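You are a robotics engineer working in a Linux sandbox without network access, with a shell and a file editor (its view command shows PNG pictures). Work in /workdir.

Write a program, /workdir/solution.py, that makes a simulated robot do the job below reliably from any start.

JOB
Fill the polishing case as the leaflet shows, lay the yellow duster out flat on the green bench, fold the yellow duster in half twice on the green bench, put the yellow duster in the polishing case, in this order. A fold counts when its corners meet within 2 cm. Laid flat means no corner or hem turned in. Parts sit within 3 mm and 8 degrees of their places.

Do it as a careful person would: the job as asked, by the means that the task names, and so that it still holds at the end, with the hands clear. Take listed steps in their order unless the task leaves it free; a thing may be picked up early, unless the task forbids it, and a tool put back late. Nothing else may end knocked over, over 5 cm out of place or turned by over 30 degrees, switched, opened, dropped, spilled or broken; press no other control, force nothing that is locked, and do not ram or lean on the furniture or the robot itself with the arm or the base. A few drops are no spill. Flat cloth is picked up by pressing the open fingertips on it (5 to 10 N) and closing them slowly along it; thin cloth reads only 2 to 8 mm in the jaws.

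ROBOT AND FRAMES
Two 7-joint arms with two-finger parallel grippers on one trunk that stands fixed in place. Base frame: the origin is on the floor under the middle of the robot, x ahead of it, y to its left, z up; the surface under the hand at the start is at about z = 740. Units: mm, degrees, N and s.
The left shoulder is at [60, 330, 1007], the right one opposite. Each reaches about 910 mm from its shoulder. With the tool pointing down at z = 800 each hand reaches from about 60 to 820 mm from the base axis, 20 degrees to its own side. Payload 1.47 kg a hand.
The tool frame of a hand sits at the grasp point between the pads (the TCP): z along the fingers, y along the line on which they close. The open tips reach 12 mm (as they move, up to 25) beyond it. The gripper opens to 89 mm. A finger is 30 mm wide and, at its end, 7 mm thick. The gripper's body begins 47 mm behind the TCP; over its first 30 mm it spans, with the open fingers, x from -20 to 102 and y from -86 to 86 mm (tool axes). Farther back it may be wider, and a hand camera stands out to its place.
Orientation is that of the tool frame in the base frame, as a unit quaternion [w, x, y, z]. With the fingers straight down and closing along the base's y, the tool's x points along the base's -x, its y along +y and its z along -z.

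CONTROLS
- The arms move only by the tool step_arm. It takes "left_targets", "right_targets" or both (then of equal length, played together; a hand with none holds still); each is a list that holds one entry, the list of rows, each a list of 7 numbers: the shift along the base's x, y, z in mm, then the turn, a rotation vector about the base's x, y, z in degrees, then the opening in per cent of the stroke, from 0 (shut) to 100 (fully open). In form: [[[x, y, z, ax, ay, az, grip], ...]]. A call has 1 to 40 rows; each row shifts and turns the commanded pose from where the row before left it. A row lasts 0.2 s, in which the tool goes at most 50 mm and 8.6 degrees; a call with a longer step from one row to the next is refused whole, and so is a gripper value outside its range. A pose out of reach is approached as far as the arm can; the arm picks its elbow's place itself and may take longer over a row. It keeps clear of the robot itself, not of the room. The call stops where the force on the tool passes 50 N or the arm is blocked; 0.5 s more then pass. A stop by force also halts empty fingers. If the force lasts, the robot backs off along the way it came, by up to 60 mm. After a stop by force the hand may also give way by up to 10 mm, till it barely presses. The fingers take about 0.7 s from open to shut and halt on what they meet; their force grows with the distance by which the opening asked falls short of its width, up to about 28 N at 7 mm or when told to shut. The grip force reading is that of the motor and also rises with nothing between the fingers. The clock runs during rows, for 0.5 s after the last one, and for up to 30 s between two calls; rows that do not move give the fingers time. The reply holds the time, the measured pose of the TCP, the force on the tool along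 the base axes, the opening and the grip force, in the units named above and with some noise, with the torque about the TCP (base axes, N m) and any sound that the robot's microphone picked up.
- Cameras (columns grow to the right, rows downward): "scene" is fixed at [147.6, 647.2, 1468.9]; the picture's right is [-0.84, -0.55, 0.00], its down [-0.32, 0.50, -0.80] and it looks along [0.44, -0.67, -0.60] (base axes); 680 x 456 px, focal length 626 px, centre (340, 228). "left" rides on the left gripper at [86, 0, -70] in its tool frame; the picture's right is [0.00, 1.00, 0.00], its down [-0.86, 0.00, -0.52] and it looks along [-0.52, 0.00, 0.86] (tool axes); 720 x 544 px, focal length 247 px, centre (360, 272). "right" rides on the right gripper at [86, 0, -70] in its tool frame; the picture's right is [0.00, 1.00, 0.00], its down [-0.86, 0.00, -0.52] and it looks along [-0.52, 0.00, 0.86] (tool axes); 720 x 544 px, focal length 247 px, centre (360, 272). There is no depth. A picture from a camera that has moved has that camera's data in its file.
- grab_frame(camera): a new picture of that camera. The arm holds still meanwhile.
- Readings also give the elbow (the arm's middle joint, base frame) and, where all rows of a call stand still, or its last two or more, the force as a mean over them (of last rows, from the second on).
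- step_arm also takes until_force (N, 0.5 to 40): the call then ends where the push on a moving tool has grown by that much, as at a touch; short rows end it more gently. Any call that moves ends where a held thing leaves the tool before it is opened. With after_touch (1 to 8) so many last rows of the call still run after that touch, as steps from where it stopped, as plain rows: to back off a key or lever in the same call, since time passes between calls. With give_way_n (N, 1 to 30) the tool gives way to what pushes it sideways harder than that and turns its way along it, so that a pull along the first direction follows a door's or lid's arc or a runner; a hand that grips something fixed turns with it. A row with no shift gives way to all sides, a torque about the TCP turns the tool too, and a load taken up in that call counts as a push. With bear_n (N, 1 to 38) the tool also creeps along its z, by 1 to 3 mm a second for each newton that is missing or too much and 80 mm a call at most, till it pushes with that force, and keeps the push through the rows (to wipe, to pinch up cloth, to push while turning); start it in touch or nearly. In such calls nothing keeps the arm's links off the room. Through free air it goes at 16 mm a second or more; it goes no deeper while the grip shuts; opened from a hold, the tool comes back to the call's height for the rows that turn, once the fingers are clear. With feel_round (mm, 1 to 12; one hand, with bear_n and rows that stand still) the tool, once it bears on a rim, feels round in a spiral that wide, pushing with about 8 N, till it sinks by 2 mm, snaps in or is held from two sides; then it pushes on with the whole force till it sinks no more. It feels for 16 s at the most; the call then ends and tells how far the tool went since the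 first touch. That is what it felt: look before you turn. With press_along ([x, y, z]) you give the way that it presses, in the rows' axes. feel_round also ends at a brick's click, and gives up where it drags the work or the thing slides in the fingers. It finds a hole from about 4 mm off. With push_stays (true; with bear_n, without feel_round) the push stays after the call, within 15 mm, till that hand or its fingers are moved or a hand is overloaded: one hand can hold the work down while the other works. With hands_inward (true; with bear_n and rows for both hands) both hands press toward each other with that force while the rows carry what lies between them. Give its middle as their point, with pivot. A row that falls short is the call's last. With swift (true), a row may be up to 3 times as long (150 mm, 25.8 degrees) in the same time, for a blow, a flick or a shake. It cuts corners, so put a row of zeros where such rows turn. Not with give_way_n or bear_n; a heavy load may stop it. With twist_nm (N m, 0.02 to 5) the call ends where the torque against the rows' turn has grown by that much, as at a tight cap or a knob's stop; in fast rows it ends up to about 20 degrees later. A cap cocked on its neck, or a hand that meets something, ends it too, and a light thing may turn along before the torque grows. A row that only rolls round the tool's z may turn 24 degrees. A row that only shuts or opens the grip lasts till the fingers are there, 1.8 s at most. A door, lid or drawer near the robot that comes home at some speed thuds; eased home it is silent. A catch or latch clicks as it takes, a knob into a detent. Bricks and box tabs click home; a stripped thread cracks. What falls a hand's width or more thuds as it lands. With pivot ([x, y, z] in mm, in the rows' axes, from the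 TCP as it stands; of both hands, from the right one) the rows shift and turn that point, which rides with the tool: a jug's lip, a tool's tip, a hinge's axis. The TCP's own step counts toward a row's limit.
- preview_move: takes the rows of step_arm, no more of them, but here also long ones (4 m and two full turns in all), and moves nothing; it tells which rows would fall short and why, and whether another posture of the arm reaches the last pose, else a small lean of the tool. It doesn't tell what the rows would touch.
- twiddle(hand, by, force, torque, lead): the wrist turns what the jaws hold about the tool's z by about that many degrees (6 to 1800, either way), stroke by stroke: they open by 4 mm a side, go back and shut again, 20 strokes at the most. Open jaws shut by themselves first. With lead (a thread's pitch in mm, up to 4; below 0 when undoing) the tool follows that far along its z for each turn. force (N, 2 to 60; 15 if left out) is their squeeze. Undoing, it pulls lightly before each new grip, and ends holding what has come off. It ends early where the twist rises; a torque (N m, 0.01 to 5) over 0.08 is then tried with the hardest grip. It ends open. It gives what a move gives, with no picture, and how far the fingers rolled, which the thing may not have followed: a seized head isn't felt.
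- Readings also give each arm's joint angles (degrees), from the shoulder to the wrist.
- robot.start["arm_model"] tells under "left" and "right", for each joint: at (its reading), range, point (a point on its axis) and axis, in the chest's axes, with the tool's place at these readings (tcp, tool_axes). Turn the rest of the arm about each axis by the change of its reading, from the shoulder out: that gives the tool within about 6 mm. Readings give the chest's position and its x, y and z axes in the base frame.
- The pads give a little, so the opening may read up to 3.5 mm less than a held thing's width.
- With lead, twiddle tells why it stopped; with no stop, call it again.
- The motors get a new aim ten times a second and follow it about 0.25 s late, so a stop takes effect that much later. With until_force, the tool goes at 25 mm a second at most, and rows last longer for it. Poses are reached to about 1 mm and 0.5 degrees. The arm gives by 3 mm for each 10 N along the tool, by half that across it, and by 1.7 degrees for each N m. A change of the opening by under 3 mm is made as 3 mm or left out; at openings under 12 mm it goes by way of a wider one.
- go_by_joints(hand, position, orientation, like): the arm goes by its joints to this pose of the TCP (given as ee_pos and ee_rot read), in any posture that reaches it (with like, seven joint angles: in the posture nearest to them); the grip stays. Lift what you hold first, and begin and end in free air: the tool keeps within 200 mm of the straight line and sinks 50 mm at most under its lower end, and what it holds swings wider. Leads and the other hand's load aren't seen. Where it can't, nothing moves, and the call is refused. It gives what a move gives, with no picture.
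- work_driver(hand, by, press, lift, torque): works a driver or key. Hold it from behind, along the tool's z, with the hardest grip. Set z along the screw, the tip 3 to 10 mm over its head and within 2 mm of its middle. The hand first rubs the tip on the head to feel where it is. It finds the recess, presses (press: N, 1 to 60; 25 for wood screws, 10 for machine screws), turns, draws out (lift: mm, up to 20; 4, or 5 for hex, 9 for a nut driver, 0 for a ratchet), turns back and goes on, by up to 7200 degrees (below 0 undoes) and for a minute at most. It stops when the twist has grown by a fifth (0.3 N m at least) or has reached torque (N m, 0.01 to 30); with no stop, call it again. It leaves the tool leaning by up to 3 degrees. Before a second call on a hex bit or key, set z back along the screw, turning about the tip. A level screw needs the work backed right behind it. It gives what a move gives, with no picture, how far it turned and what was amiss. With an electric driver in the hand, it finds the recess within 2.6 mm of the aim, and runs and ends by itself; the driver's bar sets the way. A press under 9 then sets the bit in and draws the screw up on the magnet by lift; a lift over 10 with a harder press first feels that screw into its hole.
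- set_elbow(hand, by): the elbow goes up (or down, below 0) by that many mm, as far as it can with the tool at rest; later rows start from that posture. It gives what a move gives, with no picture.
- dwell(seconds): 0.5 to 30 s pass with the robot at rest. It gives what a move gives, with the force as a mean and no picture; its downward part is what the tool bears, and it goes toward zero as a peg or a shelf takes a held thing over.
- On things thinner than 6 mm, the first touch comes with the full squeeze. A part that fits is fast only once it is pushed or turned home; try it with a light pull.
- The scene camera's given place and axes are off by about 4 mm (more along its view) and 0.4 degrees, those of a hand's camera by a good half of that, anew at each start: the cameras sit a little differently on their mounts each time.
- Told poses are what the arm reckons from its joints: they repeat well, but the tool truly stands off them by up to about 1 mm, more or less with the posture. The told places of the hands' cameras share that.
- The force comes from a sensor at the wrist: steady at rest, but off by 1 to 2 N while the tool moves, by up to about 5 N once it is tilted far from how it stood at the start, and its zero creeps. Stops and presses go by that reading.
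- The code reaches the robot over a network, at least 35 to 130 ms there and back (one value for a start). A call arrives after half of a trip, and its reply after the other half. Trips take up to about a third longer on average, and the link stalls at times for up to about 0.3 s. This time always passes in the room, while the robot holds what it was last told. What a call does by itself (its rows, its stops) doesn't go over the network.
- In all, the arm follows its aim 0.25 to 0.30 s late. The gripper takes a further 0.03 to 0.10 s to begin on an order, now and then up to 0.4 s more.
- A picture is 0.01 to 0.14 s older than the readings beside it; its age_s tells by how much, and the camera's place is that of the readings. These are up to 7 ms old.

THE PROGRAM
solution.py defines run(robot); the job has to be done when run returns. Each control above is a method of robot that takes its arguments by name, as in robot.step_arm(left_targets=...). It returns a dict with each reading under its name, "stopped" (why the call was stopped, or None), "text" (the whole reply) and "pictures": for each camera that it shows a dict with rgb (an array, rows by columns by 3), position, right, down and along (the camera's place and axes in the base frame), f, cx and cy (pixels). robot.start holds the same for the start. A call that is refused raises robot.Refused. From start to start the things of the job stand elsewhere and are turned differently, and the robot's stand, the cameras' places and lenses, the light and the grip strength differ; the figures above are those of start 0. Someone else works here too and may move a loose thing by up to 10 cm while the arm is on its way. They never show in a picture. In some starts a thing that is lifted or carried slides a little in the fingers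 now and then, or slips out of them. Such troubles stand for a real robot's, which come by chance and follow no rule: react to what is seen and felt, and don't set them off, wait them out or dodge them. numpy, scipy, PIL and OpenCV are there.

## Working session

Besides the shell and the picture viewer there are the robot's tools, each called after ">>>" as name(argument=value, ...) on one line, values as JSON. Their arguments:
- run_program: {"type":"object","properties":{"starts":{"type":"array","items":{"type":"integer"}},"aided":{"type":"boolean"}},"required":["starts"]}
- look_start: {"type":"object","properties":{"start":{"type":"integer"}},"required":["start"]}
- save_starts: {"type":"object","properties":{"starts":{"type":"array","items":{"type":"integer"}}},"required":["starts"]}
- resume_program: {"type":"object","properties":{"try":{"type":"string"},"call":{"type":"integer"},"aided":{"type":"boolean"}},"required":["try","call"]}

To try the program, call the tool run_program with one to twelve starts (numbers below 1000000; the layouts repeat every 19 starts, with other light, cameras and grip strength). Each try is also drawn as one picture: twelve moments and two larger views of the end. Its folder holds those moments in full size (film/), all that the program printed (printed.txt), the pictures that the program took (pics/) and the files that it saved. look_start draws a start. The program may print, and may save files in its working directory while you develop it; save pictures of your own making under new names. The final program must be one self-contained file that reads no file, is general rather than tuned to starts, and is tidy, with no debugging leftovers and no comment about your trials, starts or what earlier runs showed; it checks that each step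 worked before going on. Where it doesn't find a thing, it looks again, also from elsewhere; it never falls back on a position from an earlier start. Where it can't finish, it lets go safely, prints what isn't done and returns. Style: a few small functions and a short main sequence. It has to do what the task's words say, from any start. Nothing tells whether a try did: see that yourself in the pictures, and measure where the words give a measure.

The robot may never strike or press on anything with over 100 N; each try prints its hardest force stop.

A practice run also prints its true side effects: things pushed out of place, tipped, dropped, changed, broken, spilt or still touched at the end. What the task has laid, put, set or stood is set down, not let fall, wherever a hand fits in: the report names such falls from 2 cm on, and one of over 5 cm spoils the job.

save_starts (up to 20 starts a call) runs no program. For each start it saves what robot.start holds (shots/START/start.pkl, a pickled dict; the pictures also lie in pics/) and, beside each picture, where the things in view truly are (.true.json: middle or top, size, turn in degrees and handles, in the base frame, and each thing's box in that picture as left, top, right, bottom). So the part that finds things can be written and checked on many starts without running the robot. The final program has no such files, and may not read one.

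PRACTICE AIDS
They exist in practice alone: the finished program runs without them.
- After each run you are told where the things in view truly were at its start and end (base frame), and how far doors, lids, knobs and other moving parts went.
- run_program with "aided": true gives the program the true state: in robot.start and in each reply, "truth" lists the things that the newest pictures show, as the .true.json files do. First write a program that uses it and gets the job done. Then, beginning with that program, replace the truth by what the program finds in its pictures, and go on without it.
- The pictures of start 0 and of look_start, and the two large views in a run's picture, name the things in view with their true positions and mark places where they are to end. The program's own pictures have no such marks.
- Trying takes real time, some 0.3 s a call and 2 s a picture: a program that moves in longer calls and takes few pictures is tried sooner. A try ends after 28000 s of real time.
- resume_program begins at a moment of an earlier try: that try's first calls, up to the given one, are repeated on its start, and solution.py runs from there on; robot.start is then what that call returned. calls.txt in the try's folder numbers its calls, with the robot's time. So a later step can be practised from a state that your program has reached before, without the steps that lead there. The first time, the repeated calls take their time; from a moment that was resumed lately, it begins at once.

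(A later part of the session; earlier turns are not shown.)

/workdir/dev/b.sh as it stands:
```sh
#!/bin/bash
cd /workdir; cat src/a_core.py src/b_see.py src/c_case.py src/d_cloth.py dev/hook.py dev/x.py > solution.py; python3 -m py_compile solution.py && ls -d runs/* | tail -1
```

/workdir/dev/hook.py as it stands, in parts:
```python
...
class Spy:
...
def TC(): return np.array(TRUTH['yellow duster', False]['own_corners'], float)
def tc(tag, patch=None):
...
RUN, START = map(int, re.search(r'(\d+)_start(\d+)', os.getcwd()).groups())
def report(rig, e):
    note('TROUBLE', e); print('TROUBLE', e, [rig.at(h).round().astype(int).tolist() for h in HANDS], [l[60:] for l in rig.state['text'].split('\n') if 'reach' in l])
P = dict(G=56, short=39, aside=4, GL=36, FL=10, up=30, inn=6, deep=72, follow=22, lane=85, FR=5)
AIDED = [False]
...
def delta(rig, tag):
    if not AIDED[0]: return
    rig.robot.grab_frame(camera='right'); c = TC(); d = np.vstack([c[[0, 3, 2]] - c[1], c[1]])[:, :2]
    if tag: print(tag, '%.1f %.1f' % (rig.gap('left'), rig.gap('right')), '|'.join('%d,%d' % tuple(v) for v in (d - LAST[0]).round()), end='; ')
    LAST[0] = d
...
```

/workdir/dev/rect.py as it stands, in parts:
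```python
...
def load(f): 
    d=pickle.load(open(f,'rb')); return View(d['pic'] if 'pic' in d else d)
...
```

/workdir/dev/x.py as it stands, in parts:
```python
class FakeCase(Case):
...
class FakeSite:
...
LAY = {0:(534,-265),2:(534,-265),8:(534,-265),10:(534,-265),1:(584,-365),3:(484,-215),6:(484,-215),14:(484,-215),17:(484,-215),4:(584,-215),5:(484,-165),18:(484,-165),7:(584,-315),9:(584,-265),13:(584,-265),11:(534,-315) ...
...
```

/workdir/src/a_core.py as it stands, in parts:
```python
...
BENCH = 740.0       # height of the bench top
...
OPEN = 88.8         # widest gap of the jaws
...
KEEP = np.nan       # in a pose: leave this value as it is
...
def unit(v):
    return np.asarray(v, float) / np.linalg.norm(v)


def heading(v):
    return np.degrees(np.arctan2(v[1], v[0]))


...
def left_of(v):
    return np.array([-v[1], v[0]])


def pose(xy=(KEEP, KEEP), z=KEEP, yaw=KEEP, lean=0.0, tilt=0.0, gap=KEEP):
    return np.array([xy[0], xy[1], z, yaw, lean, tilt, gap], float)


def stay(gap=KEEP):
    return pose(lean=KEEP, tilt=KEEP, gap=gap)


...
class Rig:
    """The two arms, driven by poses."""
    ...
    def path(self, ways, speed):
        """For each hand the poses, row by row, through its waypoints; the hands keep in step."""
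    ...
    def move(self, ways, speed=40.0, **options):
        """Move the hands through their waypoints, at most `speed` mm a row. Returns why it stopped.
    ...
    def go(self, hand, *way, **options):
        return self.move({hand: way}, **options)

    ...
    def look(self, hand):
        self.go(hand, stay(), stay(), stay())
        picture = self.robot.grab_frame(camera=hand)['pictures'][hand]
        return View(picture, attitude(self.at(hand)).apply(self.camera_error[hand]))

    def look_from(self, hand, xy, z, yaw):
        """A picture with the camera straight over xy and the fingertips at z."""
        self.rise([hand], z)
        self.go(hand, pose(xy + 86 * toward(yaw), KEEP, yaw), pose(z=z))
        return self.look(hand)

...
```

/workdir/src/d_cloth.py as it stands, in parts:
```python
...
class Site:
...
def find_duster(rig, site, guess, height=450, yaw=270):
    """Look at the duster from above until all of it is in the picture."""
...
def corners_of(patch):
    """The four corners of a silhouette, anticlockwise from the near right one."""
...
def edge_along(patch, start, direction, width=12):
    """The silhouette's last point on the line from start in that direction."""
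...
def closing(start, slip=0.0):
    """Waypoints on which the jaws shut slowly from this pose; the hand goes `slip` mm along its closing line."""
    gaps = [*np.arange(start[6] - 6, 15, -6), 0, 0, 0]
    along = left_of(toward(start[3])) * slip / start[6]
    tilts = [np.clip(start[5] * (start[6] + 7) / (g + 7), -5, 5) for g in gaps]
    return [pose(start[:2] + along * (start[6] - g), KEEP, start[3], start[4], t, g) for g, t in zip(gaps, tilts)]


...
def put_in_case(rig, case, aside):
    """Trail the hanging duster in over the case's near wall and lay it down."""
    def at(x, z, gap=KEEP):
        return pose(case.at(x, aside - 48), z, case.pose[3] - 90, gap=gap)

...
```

```bash
cd /workdir; cat src/d_cloth.py; cat dev/hook.py dev/x_full.py dev/x.py dev/fake.py
```

```text
# ---------------------------------------------------------------- the duster

SIDE = 300.0        # the duster's edge
BITE = 48.0         # length of cloth that a pinch gathers


class Site:
    """Where the duster is laid out (its near right corner) and where its folded strip goes (the middle)."""

    def __init__(self, rig, case):
        y = case.pose[1]
        view = rig.look_from('right', (case.front + 100, y + 130), 1040, 90)
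        lane = grid((case.front + 45, y + 60), (case.front + 110, y + 300), BENCH + 8)
        taken = np.median(view.sample(tint(view, 'green'), lane), axis=0) < 0.3
        self.front, self.free_from = case.front, lane[0, taken, 1].max(initial=y + 150) + 5
        x = min(case.front + 40, 375)
        self.corner = np.array([x, max(self.free_from + 30, -60)])
        self.strip = np.array([x + 160, max(self.free_from + 65, -25) + 75])
        note('site', self.front - case.pose[0], self.free_from - y)


def yellow(rgb):
    """Above 0 on the duster, below 0 on the green bench and on grey things."""
    r, g, b = np.moveaxis(rgb, -1, 0)
    return (np.minimum(r, 1.25 * g) - b) / (r + g + b + 30) - 0.09


def duster_patch(view, low, high, z=BENCH + 2):
    """The duster's silhouette within a box, as points a millimetre apart, and whether all of it shows."""
    points = grid(low, high, z)
    score = view.sample(yellow(cv2.GaussianBlur(view.rgb, (0, 0), 0.7)), points, outside=-1)
    labels, _ = ndimage.label(ndimage.binary_opening(score > 0, iterations=2))
    votes = np.bincount(labels[score > 0.16], minlength=2)[1:]
    if votes.max() < 2500:
        return None, False
    patch = ndimage.binary_fill_holes(labels == votes.argmax() + 1)
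    patch = ndimage.binary_dilation(patch, iterations=4, mask=patch | (score > 0))
    columns, rows = view.pixels(points[patch]).T
    height, width = view.rgb.shape[:2]
    whole = min(columns.min(), rows.min(), width - columns.max(), 0.56 * height - rows.max()) > 3
    return points[patch][:, :2], whole


def find_duster(rig, site, guess, height=450, yaw=270):
    """Look at the duster from above until all of it is in the picture."""
    others = [site.corner + (300, 400), site.corner + (150, 100), site.corner + (300, 200)]
    for _ in range(5):
        view = rig.look_down('left', guess, height, yaw)
        patch, whole = duster_patch(view, (site.front + 1, site.free_from), site.corner + (720, 620))
        if whole:
            return patch
        if patch is None and not others:
            break
        guess = others.pop() if patch is None else (patch.min(0) + patch.max(0)) / 2
        height = min(height + 50, 520)
    raise Trouble('the duster is not to be seen')


def corners_of(patch):
    """The four corners of a silhouette, anticlockwise from the near right one."""
    hull = cv2.approxPolyDP(cv2.convexHull(patch.astype(np.float32)), 3, True)[:, 0].astype(float)
    bulk = [np.mean(np.linalg.norm(patch - p, axis=1) < 25) * len(patch) / (np.pi * 25 ** 2) for p in hull]

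    def merit(pick):
        return cv2.contourArea(hull[list(pick)].astype(np.float32)) * (1 - np.mean([bulk[i] for i in pick]))

    if len(hull) < 4:
        raise Trouble('the duster shows no four corners')
    corners = hull[list(max(itertools.combinations(range(len(hull)), 4), key=merit))]
    return np.roll(corners, -corners.sum(1).argmin(), axis=0)


def inside(patch, corner):
    """A spot for the fingertips just inside a corner."""
    return corner + 28 * unit(patch[np.linalg.norm(patch - corner, axis=1) < 35].mean(0) - corner)


def edge_along(patch, start, direction, width=12):
    """The silhouette's last point on the line from start in that direction."""
    offsets = patch - start
    lane = offsets[np.abs(offsets @ left_of(direction)) < width] @ direction
    if not len(lane):
        raise Trouble('the duster has lost its shape')
    return start + direction * np.sort(lane)[-min(len(lane), 6)]


def slide(rig, strokes):
    """Press the shut fingertips on the cloth and draw it from one spot to another."""
    rig.move({h: [pose(a, 860, REST[h][3], gap=0), pose(a, BENCH + 4)] for h, (a, _) in strokes.items()})
    rig.press(strokes, 4)
    rig.move({h: [pose(b)] for h, (_, b) in strokes.items()}, speed=12, bear_n=4)
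    rig.rise(strokes, 860)


def lay_flat(rig, site):
    """Draw the corners out to those of a square until the duster covers all of it. Returns its silhouette."""
    square = site.corner + np.array([(0, 0), (SIDE, 0), (SIDE, SIDE), (0, SIDE)])
    spots = square + 20 * np.array([(1, 1), (-1, 1), (-1, -1), (1, -1)])
    guess = site.corner + (330, 350)
    for _ in range(9):
        patch = find_duster(rig, site, guess)
        corners = corners_of(patch)
        off = np.linalg.norm(corners - square, axis=1)
        if off.max() < 7 and len(patch) > 0.94 * SIDE ** 2:
            return patch
        grips = np.array([inside(patch, c) for c in corners])
        goals = np.where(off[:, None] < 25, grips + square - corners, spots)
        if np.linalg.norm(grips[0] - SHOULDER['right']) > 670:
            slide(rig, {'left': (grips[0], spots[0] + (60, 40))})
            guess = spots[0] + (170, 150)
            continue
        left, right = (3, 0) if off[[0, 3]].max() > min(15, off[[1, 2]].max()) else (2, 1)
        slide(rig, {'left': (grips[left], goals[left]), 'right': (grips[right], goals[right])})
        park(rig, 'right')
        guess = square.mean(0)
    raise Trouble('the duster does not lie flat')


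def closing(start, slip=0.0):
    """Waypoints on which the jaws shut slowly from this pose; the hand goes `slip` mm along its closing line."""
    gaps = [*np.arange(start[6] - 6, 15, -6), 0, 0, 0]
    along = left_of(toward(start[3])) * slip / start[6]
    tilts = [np.clip(start[5] * (start[6] + 7) / (g + 7), -5, 5) for g in gaps]
    return [pose(start[:2] + along * (start[6] - g), KEEP, start[3], start[4], t, g) for g, t in zip(gaps, tilts)]


def pinch(rig, starts, force, slips=None):
    """Set the open fingertips on the cloth, press and gather it between them."""
    rig.move({h: [pose(p, BENCH + 50, *p[3:]), pose(p, BENCH + 3 + 0.26 * p[4], *p[3:])] for h, p in starts.items()})
    rig.press(starts, force)
    rig.move({h: closing(p, slips[h] if slips else 0) for h, p in starts.items()}, bear_n=force)
    if min(rig.gap(h) for h in starts) < 1:
        raise Trouble('the pinch caught no cloth')


def together(rig, *stages, **options):
    """Move both hands; each stage is a pair of poses, left and right."""
    return rig.move(dict(zip(HANDS, zip(*stages))), **options)


def fold_first(rig, site, patch):
    """Lift the duster by its middle line, turn it, and lay it down with the fold toward the case."""
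    corners = corners_of(patch)
    ends = (corners[2] + corners[3]) / 2, (corners[0] + corners[1]) / 2
    line = unit(ends[0] - ends[1])
    ends = edge_along(patch, ends[0], line) - 19 * line, edge_along(patch, ends[1], -line) + 19 * line
    middle, half = (ends[0] + ends[1]) / 2, np.linalg.norm(ends[0] - ends[1]) / 2

    def hands(xy, z, angle, gap=KEEP):
        return [pose(xy + side * half * toward(angle), z, angle + 180, gap=gap) for side in (1, -1)]

    start, angle = heading(line), 8.0
    across = -left_of(toward(angle))
    crease = site.strip + 75 * across
    hang = crease - 230 * across
    for hand, over in zip(HANDS, hands(middle, 900, start, BITE)):
        rig.unwind(hand, pose(over, 940, over[3]))
    together(rig, hands(middle, 900, start, BITE))
    pinch(rig, dict(zip(HANDS, hands(middle, BENCH, start, BITE))), 7)
    together(rig, *[hands(middle + (hang - middle) * k, 905, start + (angle - start) * k)
                    for k in np.linspace(0, 1, 6)], speed=20)
    probe(rig, 'hang1')
    together(rig, *[hands(crease - across * s, z, angle)
                    for s, z in ((230, 905), (230, 892), (120, 870), (30, 800), (0, 758))], speed=30)
    together(rig, hands(crease, 758, angle, 50), speed=15)
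    together(rig, hands(crease + across * 10, 820, angle), speed=30)
    together(rig, [pose(site.strip + (60, 130), 960, 270), pose(site.strip + (-100, -150), 960, 100)])


def fold_second(rig, patch):
    """Take the strip's far end, both layers, and lay it over on the near end."""
    corners = corners_of(patch)
    way = unit(corners[3] - corners[2])
    across = left_of(way)
    width = (edge_along(patch, corners[2] + way * 30, across) - corners[2]) @ across
    lanes = {'left': 25, 'right': width - 22}
    far = {h: edge_along(patch, corners[2] + across * lanes[h], -way, 15) for h in HANDS}
    near = {h: edge_along(patch, corners[3] + across * lanes[h], way) for h in HANDS}
    yaw = {'left': heading(across), 'right': heading(-across)}
    lean, ahead = {'left': 0, 'right': 10}, {'left': -1, 'right': 1}
    G = P['G']
    shift = across * P['aside']

    def hands(share, z, tilt, more=0.0, gap=KEEP, spread=5):
        """Poses at that share of the way, `more` mm further on, pointing back by tilt."""
        return [pose(far[h] + (near[h] + shift - far[h]) * share + way * more, z, yaw[h], lean[h] + spread, -tilt * ahead[h], gap)
                for h in HANDS]

    starts = dict(zip(HANDS, hands(0, BENCH, 0, G / 2 - 3, G, 0)))
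    starts['left'][5] = -1.9
    rig.move({h: [pose(p[:2] + toward(p[3]) * -40, 860, *p[3:])] for h, p in starts.items()})
    pinch(rig, starts, 11, {h: ahead[h] * G / 2 for h in HANDS})
    together(rig, hands(0, 790, 0, G + 8), speed=12)
    probe(rig, 'lift2')
    together(rig, hands(0.32, 830, 0), hands(0.5, 843, 5), hands(0.68, 820, 20), hands(1, 768, 40, -P['short']), speed=12)
    together(rig, hands(1, 768, 40, -P['short'], 40), speed=12)
    together(rig, hands(1, 808, 40, 40 - P['short']), speed=8)
    together(rig, hands(1, 830, 0, -70, 0), speed=30)
    probe(rig, 'let2')
    rig.go('right', pose(near['right'] + across * 100, 900, yaw['right']))
    rig.go('left', *[pose(near['left'] + way * s, z) for s, z in ((-70, 750), (20, 748), (20, 860))], speed=10)


def take_packet(rig, patch):
    """The left hand raises the last fold, and the right hand takes all layers there by their faces."""
    corners = corners_of(patch)
    across = unit(corners[1] - corners[2])
    way = -left_of(across)
    end, middle = (edge_along(patch, corners[2] + across * lane, -way, 15) for lane in (22, P['lane']))
    delta(rig, '')
    GL, G = P['GL'], 76
    start = pose(end + way * (GL / 2 - 3), BENCH, heading(across), 0, -4, GL)
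    rig.go('left', pose(start, 860, *start[3:]))
    pinch(rig, {'left': start}, P['FL'], {'left': -GL / 2})
    held = rig.at('left')[:2]
    rig.go('left', pose(held + way * P['inn'], 743 + P['up'], lean=28), speed=8)
    delta(rig, 'raise')
    grip = pose(middle + way * (P['deep'] - G / 2), BENCH + 3, heading(-across), 0, 2, G)
    rig.go('right', pose(grip[:2] + across * 60, 880, *grip[3:]), pose(grip, 815, *grip[3:]), grip, speed=25)
    rig.move({'right': [stay()] * 3}, bear_n=P['FR'], push_stays=True)
    rig.go('left', pose(held + way * P['follow'], lean=KEEP), speed=8)
    rig.go('right', *closing(grip, G / 2), bear_n=P['FR'])
    rig.go('left', stay(30), stay())
    rig.go('left', pose(held - across * 50, 830, lean=28), pose(held - across * 200, 900, 270, gap=OPEN), speed=25)
    delta(rig, 'clamp')
    held = rig.at('right')[:2]
    rig.go('right', pose(held + way * 10, 780), pose(held + way * 50, 850), pose(z=905), speed=12)
    return (middle - corners.mean(0)) @ across


def put_in_case(rig, case, aside):
    """Trail the hanging duster in over the case's near wall and lay it down."""
    def at(x, z, gap=KEEP):
        return pose(case.at(x, aside - 48), z, case.pose[3] - 90, gap=gap)

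    end = 72 - P['deep']
    rig.go('right', at(-135, 905), at(-135, 870), at(-90, 840), at(end - 30, 805), at(end - 6, 782), at(end, 768), speed=12)
    delta(rig, 'laid')
    rig.go('right', at(end + 8, 768, 30), at(end + 15, 790), at(end + 35, 840), speed=8)
    delta(rig, 'let')

import os, re
TRUTH = {}
NAMES = {'blue': 'blue compound bar', 'red': 'red compound bar', 'white': 'white compound bar', 'wheel': 'hard buffing wheel'}
def fmt(a):
    if isinstance(a, np.ndarray): return str([round(float(v), 1) for v in a.ravel() if not np.isnan(v)])
    if isinstance(a, tuple): return ' '.join(map(fmt, a))
    if isinstance(a, (float, np.floating)): return '%.2f' % a
    return str(a)
QUIET = ()
def note(*a):
    line = ' '.join(map(fmt, a))
    open('notes.txt', 'a').write(line + '\n')
    if a[0] in LOUD: print(line)
LOUD = ('felt', 'touched', 'force stop')
class Spy:
    def __init__(s, r): s.r = r
    def __getattr__(s, k): return getattr(s.r, k)
    n = 0
    def step_arm(s, **kw):
        rep = s.r.step_arm(**kw)
        import inspect as I
        names = [f.function for f in I.stack(0)[2:7] if f.function not in ('move', 'go', 'play', 'together', 'press', 'rise')]
        open('joints.txt', 'a').write('%.0f %s %s\n' % (rep['time_s'], names[0], ' | '.join('%s %s' % (np.round(rep[h + '_ee_pos']).astype(int).tolist(), np.round(rep[h + '_joint angles']).astype(int).tolist()) for h in HANDS).replace(',', '')))
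        return rep
    def grab_frame(s, **kw):
        rep = s.r.grab_frame(**kw)
        for t in rep.get('truth', []): TRUTH[t['name'], 'top' in t] = t
        return rep
def truth(name):
    t = TRUTH.get((NAMES[name], False))
    return np.full(3, np.nan) if t is None else np.array([*t['centre'][:2], t['foot_top_z'][1]])
def TC(): return np.array(TRUTH['yellow duster', False]['own_corners'], float)
def tc(tag, patch=None):
    if ('yellow duster', False) not in TRUTH: return
    c = TC(); sp = max(np.linalg.norm(a - b) for a in c for b in c)
    if tag == 'flat': s = 'seen-true %s area %.2f' % ((corners_of(patch) - c[:, :2]).round().astype(int).tolist(), len(patch) / 9e4)
    elif tag.startswith('fold1'):
        e = unit((c[2] + c[3] - c[0] - c[1])[:2]); f = lambda v: (round(v[:2] @ e), round(v[:2] @ left_of(e)))
        s = 'bottom-top near %s far %s len %.0f' % (f(c[1] - c[0]), f(c[2] - c[3]), np.linalg.norm(c[3] - c[0]))
    else: s = 'spread %.0f T1,T2,B2 - B1 %s' % (sp, (c[[0, 3, 2]] - c[1]).round().astype(int).tolist())
    print(tag, s)
RUN, START = map(int, re.search(r'(\d+)_start(\d+)', os.getcwd()).groups())
def report(rig, e):
    note('TROUBLE', e); print('TROUBLE', e, [rig.at(h).round().astype(int).tolist() for h in HANDS], [l[60:] for l in rig.state['text'].split('\n') if 'reach' in l])
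P = dict(G=56, short=39, aside=4, GL=36, FL=10, up=30, inn=6, deep=72, follow=22, lane=85, FR=5)
AIDED = [False]
def probe(rig, tag):
    if not AIDED[0]: return
    rig.robot.grab_frame(camera='left'); c = TC(); g = '%.1f %.1f' % (rig.gap('left'), rig.gap('right'))
    if tag == 'hang1': print(tag, g, 'B-T z near %.0f far %.0f' % (c[1, 2] - c[0, 2], c[2, 2] - c[3, 2]))
    elif tag == 'lift2': print(tag, g, 'B2, T2 - tips', (c[2:] - rig.at('left')[:3]).round().astype(int).tolist())
    elif tag == 'let2': tc(tag)
LAST = [None]
def delta(rig, tag):
    if not AIDED[0]: return
    rig.robot.grab_frame(camera='right'); c = TC(); d = np.vstack([c[[0, 3, 2]] - c[1], c[1]])[:, :2]
    if tag: print(tag, '%.1f %.1f' % (rig.gap('left'), rig.gap('right')), '|'.join('%d,%d' % tuple(v) for v in (d - LAST[0]).round()), end='; ')
    LAST[0] = d
def joints(rig, tag):
    note('joints', tag, *[np.array(rig.state[h + '_joint angles']).round() for h in HANDS])
def run(robot):
    rig = Rig(Spy(robot)); AIDED[0] = 'truth' in robot.start
    try:
        for h in HANDS: rig.unwind(h, REST[h])
        case = Case(rig)
        fill_case(rig, case); print('FILLED')
        site = Site(rig, case); park(rig, 'right')
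        patch = lay_flat(rig, site)
        one, other = (find_duster(rig, site, patch.mean(0), 400, yaw) for yaw in (90, 270))
        rig.calibrate('left', 90, one.mean(0), other.mean(0)); print('left error', rig.camera_error['left'].round(1))
        patch = other + (one.mean(0) - other.mean(0)) / 2; tc('flat', patch)
        fold_first(rig, site, patch)
        patch = find_duster(rig, site, site.strip, 300); tc('fold1')
        fold_second(rig, patch)
        patch = find_duster(rig, site, site.strip - (70, 0), 300); tc('fold2')
        aside = take_packet(rig, patch)
        put_in_case(rig, case, aside)
        rig.look_from('right', case.at(0, -20), 950, 90); tc('case')
        park(rig, 'right')
    except Trouble as e: report(rig, e)
class FakeCase(Case):
    def __init__(s, x, y): s.pose = pose((x, y), RIM, 180); s.front = x - 229
class FakeSite:
    def __init__(s, case):
        s.front, s.free_from = case.front, case.pose[1] + 165
        x = min(case.front + 40, 375)
        s.corner = np.array([x, max(s.free_from + 30, -60)]); s.strip = np.array([x + 160, max(s.free_from + 65, -25) + 75])
LAY = {0:(534,-265),2:(534,-265),8:(534,-265),10:(534,-265),1:(584,-365),3:(484,-215),6:(484,-215),14:(484,-215),17:(484,-215),4:(584,-215),5:(484,-165),18:(484,-165),7:(584,-315),9:(584,-265),13:(584,-265),11:(534,-315),15:(534,-315),12:(534,-165),16:(434,-265)}
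def wipe(rig, patch, laneL=15, lane=86, leanR=17, tiltL=10, deep=66, G=84, path=((5, 0), (10, 12), (18, 24), (28, 34))):
    c = corners_of(patch)
    across = unit(c[1] - c[2]); way = -left_of(across)
    end, middle = (edge_along(patch, c[2] + across * l, -way, 15) for l in (laneL, lane))
    delta(rig, '')
    grip = pose(middle + way * (deep - G / 2), BENCH + 3, heading(-across), leanR, 2, G)
    rig.go('right', pose(grip, 860, *grip[3:]), grip, speed=30)
    rig.move({'right': [stay()] * 3}, bear_n=6, push_stays=True)
    GL = 70
    def pusher(d, up, lean=0): return pose(end + way * (d + GL / 2 + 0.5), BENCH - 5 + up + np.radians(tiltL) * (GL / 2 + 7), heading(across), lean, -tiltL, GL)
    rig.go('left', pose(pusher(-14, 0)[:2] - across * 30, 860, heading(across), gap=GL), pusher(-14, 40), pusher(-14, 6), speed=30)
    rig.go('left', pusher(-14, -6), until_force=2); z0 = rig.at('left')[2] - pusher(-14, 0)[2]
    rig.go('left', *[pusher(d, up + z0 + 0.7) for d, up in path], speed=5)
    rig.look('left'); delta(rig, 'wipe %.1f' % z0)
    d, up = path[-1]
    rig.go('left', pusher(d, up + z0, 24), speed=5)
    rig.go('right', pose(grip, KEEP, KEEP, 0, 2), bear_n=5)
    rig.look('right')
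    rig.go('right', *closing(pose(grip, 0, grip[3], 0, 2, G), G / 2), bear_n=5)
    held = rig.at('left')[:2]
    rig.go('left', pose(held - across * 50, 830, lean=24), pose(held - across * 200, 850, 270, 55, gap=OPEN), speed=25)
    delta(rig, 'clamp')
    held = rig.at('right')[:2]
    rig.go('right', pose(held + way * 10, 780), pose(held + way * 50, 850), pose(z=905), speed=12)
    rig.look('left'); print((TC() - rig.at('right')[:3]).round().astype(int).tolist())
    return (middle - c.mean(0)) @ across
VAR = [dict()]
def run(robot):
    rig = Rig(Spy(robot)); AIDED[0] = 'truth' in robot.start
    case = FakeCase(*LAY[START % 19]); site = FakeSite(case); v = VAR[RUN - 107]
    try:
        patch = find_duster(rig, site, site.strip - (70, 0), 300); tc(str(v))
        P['deep'] = 56
        put_in_case(rig, case, wipe(rig, patch, **v))
        rig.look_from('right', case.at(0, -10), 900, 90); tc('case')
    except Trouble as e: report(rig, e)
class FakeCase(Case):
    def __init__(s, x, y): s.pose = pose((x, y), RIM, 180); s.front = x - 229
class FakeSite:
    def __init__(s, case):
        s.front, s.free_from = case.front, case.pose[1] + 165
        x = min(case.front + 40, 375)
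        s.corner = np.array([x, max(s.free_from + 30, -60)]); s.strip = np.array([x + 160, max(s.free_from + 65, -25) + 75])
LAY = {0:(534,-265),2:(534,-265),8:(534,-265),10:(534,-265),1:(584,-365),3:(484,-215),6:(484,-215),14:(484,-215),17:(484,-215),4:(584,-215),5:(484,-165),18:(484,-165),7:(584,-315),9:(584,-265),13:(584,-265),11:(534,-315),15:(534,-315),12:(534,-165),16:(434,-265)}
```

View /workdir/start0/pics/000_scene.png

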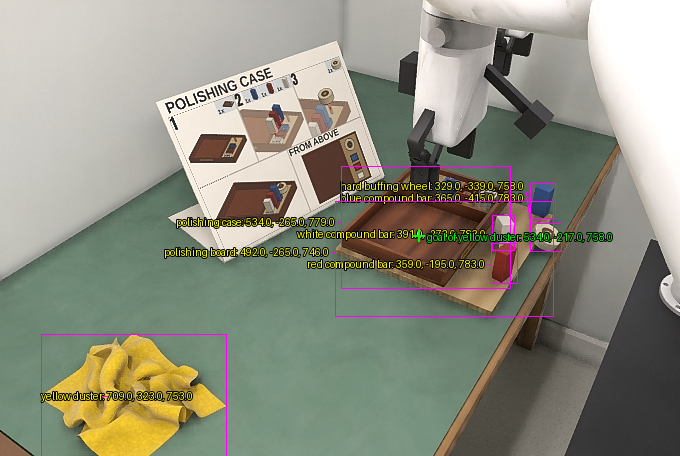

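```bash
cd /workdir; ls runs | tail -20; ls runs/106_start19 runs/106_start19/film; cat runs/106_start19/printed.txt; cat runs/106_start35/notes.txt; cat dev/strip.py
```

```text
091_start37
092_start37
093_start37
094_start37
095_start37
096_start37
097_start37
098_start37
099_start37
100_start37
101_start37
102_start37
103_start37
104_start37
105_start37
106_start19
106_start20
106_start23
106_start35
107_start37
runs/106_start19:
calls.txt
film
film.png
joints.txt
notes.txt
pics
printed.txt
solution.py

runs/106_start19/film:
00_0s.png
01_28s.png
02_52s.png
03_74s.png
04_98s.png
05_124s.png
06_155s.png
07_210s.png
08_261s.png
09_332s.png
10_411s.png
11_503s.png
felt [1.3, 0.8, 3.0]
FILLED
left error [-3.8  0.7  0. ]
flat seen-true [[1, 0], [0, 3], [-2, 0], [0, 0]] area 0.99
hang1 2.4 2.4 B-T z near 5 far 0
fold1 bottom-top near (2, -11) far (4, -2) len 301
lift2 6.4 3.2 B2, T2 - tips [[0, 19, -2], [0, 23, 3]]
let2 spread 25 T1,T2,B2 - B1 [[-4, 12, 0], [1, 9, 15], [6, 2, 21]]
fold2 spread 17 T1,T2,B2 - B1 [[-4, 12, 0], [-2, 9, 11], [1, 3, 13]]
raise 3.2 0.0 -1,1|-2,1|11,15|-11,4; clamp 88.8 4.4 -2,2|-3,2|-5,0|0,-6; laid 88.8 2.8 6,-2|7,-5|6,-10|118,-214; let 88.8 29.6 0,0|0,0|-1,1|0,1; case spread 15 T1,T2,B2 - B1 [[-1, 13, 0], [0, 7, 3], [12, 9, 3]]
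case 0.64 [437.0, -264.0, 784.0, 180.0, 0.0, 0.0]
calibrated [432.6, -264.6, 782.0, 180.1, 0.0, 0.0] [436.1, -265.1, 782.0, 180.0, 0.0, 0.0] [0.3, -1.8, 2.0]
survey blue 0.76 [255.0, -432.9, 836.0, 160.0, 0.0, 0.0]
inspect blue 0.91 11.18 22 30 62
inspect blue 0.92 1.41 22 30 62
survey red 0.64 [265.0, -266.9, 836.0, 180.0, 0.0, 0.0]
inspect red 0.64 50.99 22 30 62
inspect red 0.94 9.06 22 30 62
inspect red 0.93 1.00 22 30 62
survey white 0.39 [251.0, -282.9, 770.0, 90.0, 0.0, 0.0]
inspect white 0.43 63.57 62 22 30
inspect white 0.62 62.10 22 30 62
TROUBLE the right hand did not get there: out of reach
import cv2,glob,numpy as np,sys
# strip.py dir cols scale first last
d=sys.argv[1]; cols=int(sys.argv[2]); sc=float(sys.argv[3]); pick=eval(sys.argv[4])
ims=[]
for dd in d.split(','):
  fs=[f for f in sorted(glob.glob(f'runs/{dd}*/pics/*.png')) if '/000_' not in f]
  for i in pick:
    f=fs[i]; im=np.ascontiguousarray(cv2.imread(f)[20:380,180:540][::-1,::-1]); im=cv2.resize(im,None,fx=sc,fy=sc,interpolation=cv2.INTER_AREA)
    cv2.putText(im,f.split('/')[-1][:-4],(5,14),0,0.45,(0,0,255),1); ims.append(im)
while len(ims)%cols: ims.append(ims[0]*0)
cv2.imwrite('dev/a.png',np.vstack([np.hstack(ims[i:i+cols]) for i in range(0,len(ims),cols)]))
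```

```bash
cd /workdir; cat > dev/w.py <<'EOF'
def wipe(rig, patch, laneL=15, lane=86, leanR=22, leanL=8, tiltL=15, deep=66, G=84, F=6, path=((5, 0), (10, 12), (18, 24), (28, 34))):
    c = corners_of(patch)
    across = unit(c[1] - c[2]); way = -left_of(across)
    end, middle = (edge_along(patch, c[2] + across * l, -way, 15) for l in (laneL, lane))
    delta(rig, '')
    grip = pose(middle + way * (deep - G / 2), BENCH + 3 + 0.26 * leanR, heading(-across), leanR, 2, G)
    rig.go('right', pose(grip, 860, *grip[3:]), grip, speed=30)
    rig.move({'right': [stay()] * 3}, bear_n=F, push_stays=True)
    GL = 70
    def pusher(d, up, lean=leanL): return pose(end + way * (d + GL / 2 * np.cos(np.radians(tiltL)) + 0.5), BENCH - 5 + up + np.radians(tiltL) * (GL / 2 + 7), heading(across), lean, -tiltL, GL)
    rig.go('left', pose(pusher(-14, 0)[:2] - across * 30, 860, heading(across), leanL, gap=GL), pusher(-14, 40), pusher(-14, 9), speed=30)
    rig.go('left', pusher(-14, -6), until_force=2); z0 = rig.at('left')[2] - pusher(-14, 0)[2]
    rig.go('left', *[pusher(d, up + z0 + 0.7) for d, up in path], speed=5)
    rig.look('left'); delta(rig, 'wipe %.1f' % z0)
    d, up = path[-1]
    rig.go('left', pusher(d, up + z0, 28), speed=5)
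    rig.go('right', pose(grip, KEEP, KEEP, 0, 2), bear_n=5)
    rig.look('right')
    rig.go('right', *closing(pose(grip, 0, grip[3], 0, 2, G), G / 2), bear_n=5)
    held = rig.at('left')[:2]
    rig.go('left', pose(held - across * 50, 830, lean=28), pose(held - across * 200, 850, 270, 55, gap=OPEN), speed=25)
    delta(rig, 'clamp')
    held = rig.at('right')[:2]
    rig.go('right', pose(held + way * 10, 780), pose(held + way * 50, 850), pose(z=905), speed=12)
    rig.look('left'); print((TC() - rig.at('right')[:3]).round().astype(int).tolist())
    return (middle - c.mean(0)) @ across
VAR = [dict()]
def run(robot):
    rig = Rig(Spy(robot)); AIDED[0] = 'truth' in robot.start
    case = FakeCase(*LAY[START % 19]); site = FakeSite(case); v = VAR[RUN - 108]
    try:
        patch = find_duster(rig, site, site.strip - (70, 0), 300); tc(str(v))
        P['deep'] = 56
        put_in_case(rig, case, wipe(rig, patch, **v))
        rig.look_from('right', case.at(0, -10), 900, 90); tc('case')
    except Trouble as e: report(rig, e)
EOF
cat dev/fake.py dev/w.py > dev/x.py; sh dev/b.sh; python3 - <<'EOF'
import json,glob
seen=set()
for f in sorted(glob.glob('shots/*/pics/*scene*.true.json'))[:3]:
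    d=json.load(open(f)); print(f, str(d)[:1500])
EOF
```

```text
runs/107_start37
shots/0/pics/000_scene.true.json {'time_s': 0.0, 'things': [{'name': 'white compound bar', 'centre': [391.0, -273.0, 783.0], 'size': [30.0, 22.0, 62.0], 'yaw': 133.0, 'tilt': 0, 'foot_top_z': [752.0, 814.0], 'box': [492, 215, 514, 250]}, {'name': 'red compound bar', 'centre': [359.0, -195.0, 783.0], 'size': [30.0, 22.0, 62.0], 'yaw': 77.0, 'tilt': 0, 'foot_top_z': [752.0, 814.0], 'box': [491, 243, 517, 283]}, {'name': 'blue compound bar', 'centre': [365.0, -415.0, 783.0], 'size': [30.0, 22.0, 62.0], 'yaw': 171.0, 'tilt': 0, 'foot_top_z': [752.0, 814.0], 'box': [530, 183, 555, 218]}, {'name': 'hard buffing wheel', 'centre': [329.0, -339.0, 758.0], 'size': [54.0, 54.0, 20.0], 'yaw': -69.0, 'tilt': 21, 'foot_top_z': [736.0, 780.0], 'box': [530, 223, 561, 251]}, {'name': 'yellow duster', 'centre': [709.0, 323.0, 753.0], 'corners': [[586.0, 264.0, 741.0], [803.0, 238.0, 741.0], [821.0, 393.0, 741.0], [621.0, 420.0, 741.0]], 'top_z': 785.0, 'own_corners': [[586.0, 264.0, 741.0], [803.0, 238.0, 741.0], [821.0, 393.0, 741.0], [621.0, 420.0, 741.0]], 'lies_open': 0.4, 'box': [41, 334, 226, 456]}, {'name': 'green bench', 'top': [695.0, -192.0, 740.0], 'size': [1280.0, 780.0], 'yaw': -90.0}, {'name': 'polishing case', 'top': [534.0, -217.0, 758.0], 'size': [188.0, 192.0], 'yaw': -90.0}, {'name': 'polishing case', 'centre': [534.0, -265.0, 779.0], 'size': [300.0, 208.0, 54.0], 'yaw': -90.0, 'tilt': 0, 'foot_top_z': [752.0, 806.0], 'box': [341, 166, 510, 288]}, {'name': 'polishing board', 'centre': [492.0, -265.0, 746.0]
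shots/1/pics/000_scene.true.json {'time_s': 0.0, 'things': [{'name': 'white compound bar', 'centre': [390.0, -189.0, 771.0], 'size': [30.0, 22.0, 62.0], 'yaw': -172.0, 'tilt': 0, 'foot_top_z': [740.0, 802.0], 'box': [253, 256, 272, 286]}, {'name': 'red compound bar', 'centre': [431.0, -245.0, 783.0], 'size': [30.0, 22.0, 62.0], 'yaw': -28.0, 'tilt': 0, 'foot_top_z': [752.0, 814.0], 'box': [284, 255, 302, 283]}, {'name': 'blue compound bar', 'centre': [379.0, -531.0, 771.0], 'size': [30.0, 22.0, 62.0], 'yaw': -52.0, 'tilt': 0, 'foot_top_z': [740.0, 802.0], 'box': [374, 351, 393, 379]}, {'name': 'hard buffing wheel', 'centre': [423.0, -460.0, 762.0], 'size': [54.0, 54.0, 20.0], 'yaw': -90.0, 'tilt': 0, 'foot_top_z': [752.0, 772.0], 'box': [354, 317, 382, 345]}, {'name': 'yellow duster', 'centre': [714.0, 233.0, 753.0], 'corners': [[613.0, 317.0, 741.0], [601.0, 157.0, 741.0], [819.0, 162.0, 741.0], [814.0, 319.0, 741.0]], 'top_z': 785.0, 'own_corners': [[601.0, 157.0, 741.0], [819.0, 162.0, 741.0], [814.0, 319.0, 741.0], [613.0, 317.0, 741.0]], 'lies_open': 0.4, 'box': [208, 130, 290, 178]}, {'name': 'green bench', 'top': [745.0, -292.0, 740.0], 'size': [1280.0, 780.0], 'yaw': -90.0}, {'name': 'polishing case', 'top': [584.0, -318.0, 758.0], 'size': [188.0, 192.0], 'yaw': -90.0}, {'name': 'polishing case', 'centre': [584.0, -365.0, 779.0], 'size': [300.0, 208.0, 54.0], 'yaw': -90.0, 'tilt': 0, 'foot_top_z': [752.0, 806.0], 'box': [299, 206, 461, 331]}, {'name': 'polishing board', 'centre': [542.0, -365.0, 746.
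shots/10/pics/000_scene.true.json {'time_s': 0.0, 'things': [{'name': 'white compound bar', 'centre': [389.0, -192.0, 783.0], 'size': [30.0, 22.0, 62.0], 'yaw': 29.0, 'tilt': 0, 'foot_top_z': [752.0, 814.0], 'box': [228, 279, 252, 318]}, {'name': 'red compound bar', 'centre': [354.0, -256.0, 783.0], 'size': [30.0, 22.0, 62.0], 'yaw': 15.0, 'tilt': 0, 'foot_top_z': [752.0, 814.0], 'box': [230, 309, 257, 355]}, {'name': 'blue compound bar', 'centre': [380.0, -301.0, 783.0], 'size': [30.0, 22.0, 62.0], 'yaw': 96.0, 'tilt': 0, 'foot_top_z': [752.0, 814.0], 'box': [262, 317, 289, 363]}, {'name': 'hard buffing wheel', 'centre': [382.0, -417.0, 762.0], 'size': [54.0, 54.0, 20.0], 'yaw': -64.0, 'tilt': 0, 'foot_top_z': [752.0, 772.0], 'box': [308, 377, 348, 418]}, {'name': 'yellow duster', 'centre': [710.0, 309.0, 753.0], 'corners': [[607.0, 391.0, 741.0], [599.0, 231.0, 741.0], [816.0, 241.0, 741.0], [808.0, 397.0, 741.0]], 'top_z': 785.0, 'own_corners': [[599.0, 231.0, 741.0], [816.0, 241.0, 741.0], [808.0, 397.0, 741.0], [607.0, 391.0, 741.0]], 'lies_open': 0.39, 'box': [188, 136, 290, 183]}, {'name': 'green bench', 'top': [695.0, -192.0, 740.0], 'size': [1280.0, 780.0], 'yaw': -90.0}, {'name': 'polishing case', 'top': [534.0, -217.0, 758.0], 'size': [188.0, 192.0], 'yaw': -90.0}, {'name': 'polishing board', 'centre': [492.0, -265.0, 746.0], 'size': [320.0, 304.0, 12.0], 'yaw': -90.0, 'tilt': 0, 'foot_top_z': [740.0, 752.0], 'box': [189, 278, 453, 428]}, {'name': 'polishing case', 'centre': [534.0, -265.0, 779.0],
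```

>>> resume_program(try="084_start37", call=291, aided=true)

```text
start 37: the program ran to its end; ended at 540 s after 30 calls; force stops 0; side effects: none; picture: runs/108_start37/film.png
truly, at the start (base frame, mm): white compound bar middle [301.0, -63.0, 783.0], turned -104.0 degrees; red compound bar middle [336.0, -127.0, 783.0], turned 125.0 degrees; blue compound bar middle [324.0, -176.0, 783.0], turned -90.0 degrees; hard buffing wheel middle [276.0, -269.0, 758.0], turned -116.0 degrees; yellow duster middle [627.0, 425.0, 753.0], its own corners [[498.0, 382.0, 741.0], [710.0, 329.0, 741.0], [747.0, 481.0, 741.0], [553.0, 533.0, 741.0]], 40% lying open; green bench top [645.0, -92.0, 740.0], turned -90.0 degrees; polishing case top [484.0, -117.0, 758.0], turned -90.0 degrees; polishing case middle [484.0, -165.0, 779.0], turned -90.0 degrees; polishing board middle [442.0, -165.0, 746.0], turned -90.0 degrees; polishing leaflet middle [790.0, -144.0, 873.0], turned -76.0 degrees
truly, at the end (base frame, mm): white compound bar middle [410.0, -263.0, 805.0], turned -90.0 degrees; red compound bar middle [450.0, -262.0, 805.0], turned 90.0 degrees; blue compound bar middle [490.0, -263.0, 805.0], turned -91.0 degrees; hard buffing wheel middle [547.0, -262.0, 784.0], turned -111.0 degrees; yellow duster middle [469.0, -114.0, 763.0], its own corners [[388.0, -52.0, 776.0], [388.0, -65.0, 773.0], [394.0, -63.0, 772.0], [388.0, -71.0, 779.0]], 26% lying open; green bench top [645.0, -92.0, 740.0], turned -90.0 degrees; polishing case top [485.0, -117.0, 758.0], turned -90.0 degrees; polishing board middle [442.0, -165.0, 746.0], turned -90.0 degrees; polishing case middle [485.0, -164.0, 779.0], turned -90.0 degrees; polishing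 leaflet middle [790.0, -144.0, 873.0], turned -76.0 degrees
{} spread 11 T1,T2,B2 - B1 [[-7, 9, 0], [-7, 7, 4], [-3, 5, 4]]
wipe 1.8 70.0 84.4 0,0|0,0|0,0|0,0; clamp 88.8 5.2 -2,0|-1,-1|1,0|-17,-18; [[-13, 57, -131], [7, 50, -129], [-35, 53, -102], [-22, 41, -122]]
laid 88.8 4.8 9,4|8,-12|8,-3|108,-198; let 88.8 30.0 0,0|0,0|0,0|0,0; case spread 19 T1,T2,B2 - B1 [[0, 13, 3], [0, -6, 6], [6, 2, -1]]
```

```bash
cd /workdir; python3 - <<'EOF'
import cv2,glob,numpy as np
fs=[f for f in sorted(glob.glob('runs/108_start37/pics/*.png')) if '/000_' not in f]
print(len(fs), [f.split('/')[-1] for f in fs])
EOF
python3 dev/strip.py 108 4 0.9 "[-8,-7,-6,-5,-4,-3,-2,-1]"
```

```text
11 ['335_left.png', '338_left.png', '339_right.png', '346_left.png', '347_right.png', '351_right.png', '354_right.png', '358_left.png', '360_right.png', '362_right.png', '366_right.png']
```

View /workdir/dev/a.png

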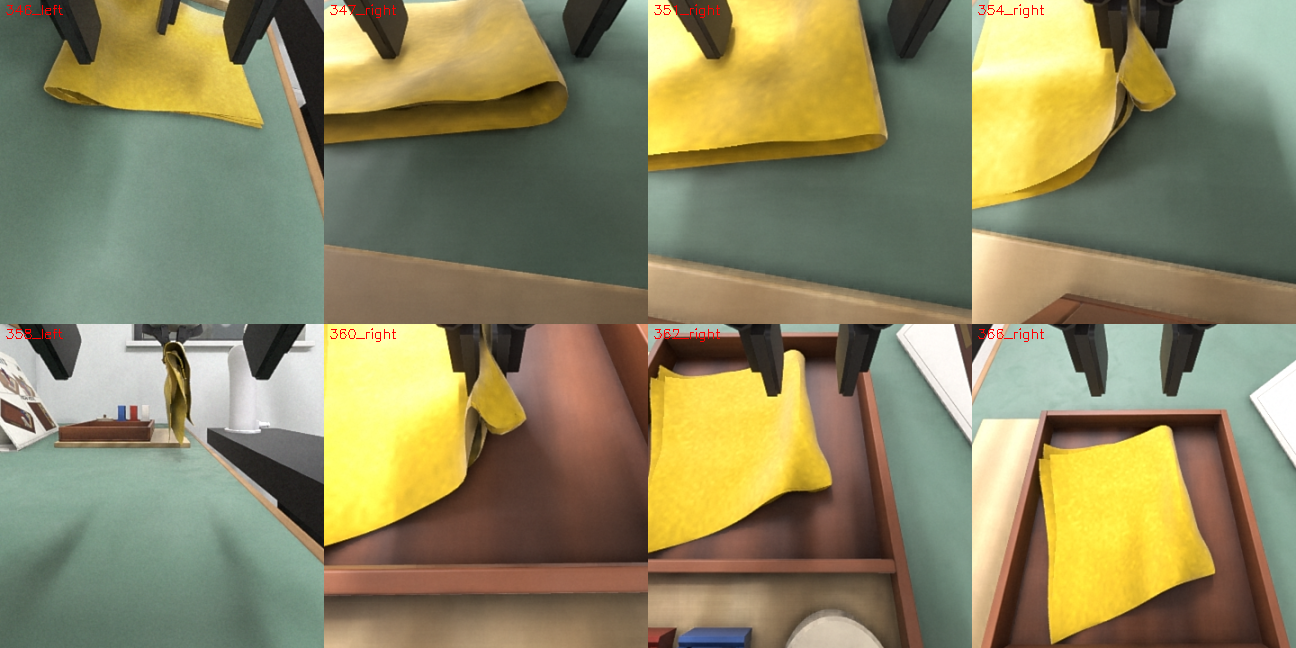

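```bash
cd /workdir; python3 - <<'EOF'
s=open('dev/w.py').read()
s=s.replace("VAR = [dict()]","VAR = [0, dict(tiltL=30, path=((12, 0), (18, 8), (26, 18), (36, 28))), dict(tiltL=15, path=((12, 0), (15, 10), (24, 22), (34, 30)))]")
s=s.replace("rig.go('left', *[pusher(d, up + z0 + 0.7) for d, up in path], speed=5)","rig.go('left', *[pusher(d, up + z0 + 0.7) for d, up in path[:1]], speed=5); rig.look('left')\n    rig.go('left', *[pusher(d, up + z0 + 0.7) for d, up in path[1:]], speed=5)")
open('dev/w.py','w').write(s)
EOF
cat dev/fake.py dev/w.py > dev/x.py; sh dev/b.sh
```

```text
runs/108_start37
```

>>> resume_program(try="084_start37", call=291, aided=true)

```text
start 37: the program ran to its end; ended at 544 s after 33 calls; force stops 0; side effects: none; picture: runs/109_start37/film.png
truly, at the start (base frame, mm): white compound bar middle [301.0, -63.0, 783.0], turned -104.0 degrees; red compound bar middle [336.0, -127.0, 783.0], turned 125.0 degrees; blue compound bar middle [324.0, -176.0, 783.0], turned -90.0 degrees; hard buffing wheel middle [276.0, -269.0, 758.0], turned -116.0 degrees; yellow duster middle [627.0, 425.0, 753.0], its own corners [[498.0, 382.0, 741.0], [710.0, 329.0, 741.0], [747.0, 481.0, 741.0], [553.0, 533.0, 741.0]], 40% lying open; green bench top [645.0, -92.0, 740.0], turned -90.0 degrees; polishing case top [484.0, -117.0, 758.0], turned -90.0 degrees; polishing case middle [484.0, -165.0, 779.0], turned -90.0 degrees; polishing board middle [442.0, -165.0, 746.0], turned -90.0 degrees; polishing leaflet middle [790.0, -144.0, 873.0], turned -76.0 degrees
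truly, at the end (base frame, mm): white compound bar middle [410.0, -263.0, 805.0], turned -90.0 degrees; red compound bar middle [450.0, -262.0, 805.0], turned 90.0 degrees; blue compound bar middle [490.0, -262.0, 805.0], turned -91.0 degrees; hard buffing wheel middle [547.0, -262.0, 784.0], turned -111.0 degrees; yellow duster middle [469.0, -115.0, 761.0], its own corners [[388.0, -47.0, 773.0], [391.0, -51.0, 759.0], [403.0, -52.0, 765.0], [392.0, -54.0, 770.0]], 27% lying open; green bench top [645.0, -92.0, 740.0], turned -90.0 degrees; polishing case top [485.0, -117.0, 758.0], turned -90.0 degrees; polishing case middle [485.0, -164.0, 779.0], turned -90.0 degrees; polishing board middle [442.0, -165.0, 746.0], turned -90.0 degrees; polishing leaflet middle [790.0, -144.0, 873.0], turned -76.0 degrees
{'tiltL': 30, 'path': ((12, 0), (18, 8), (26, 18), (36, 28))} spread 11 T1,T2,B2 - B1 [[-7, 9, 0], [-7, 7, 4], [-3, 5, 4]]
wipe 0.2 70.0 84.4 0,0|0,1|0,0|0,0; clamp 88.8 4.0 0,1|-1,-2|1,-11|-15,3; [[-13, 80, -123], [-7, 75, -116], [-40, 69, -91], [-27, 71, -110]]
laid 88.8 2.8 4,-6|9,-9|14,5|109,-205; let 88.8 30.0 0,0|0,0|0,0|0,0; case spread 18 T1,T2,B2 - B1 [[-3, 4, 14], [1, -3, 11], [12, -1, 6]]
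```

```bash
cd /workdir; python3 dev/strip.py 109 4 0.8 "[-9,-8,-7,-6,-5,-4,-3,-1]"
```

```text
(no output)
```

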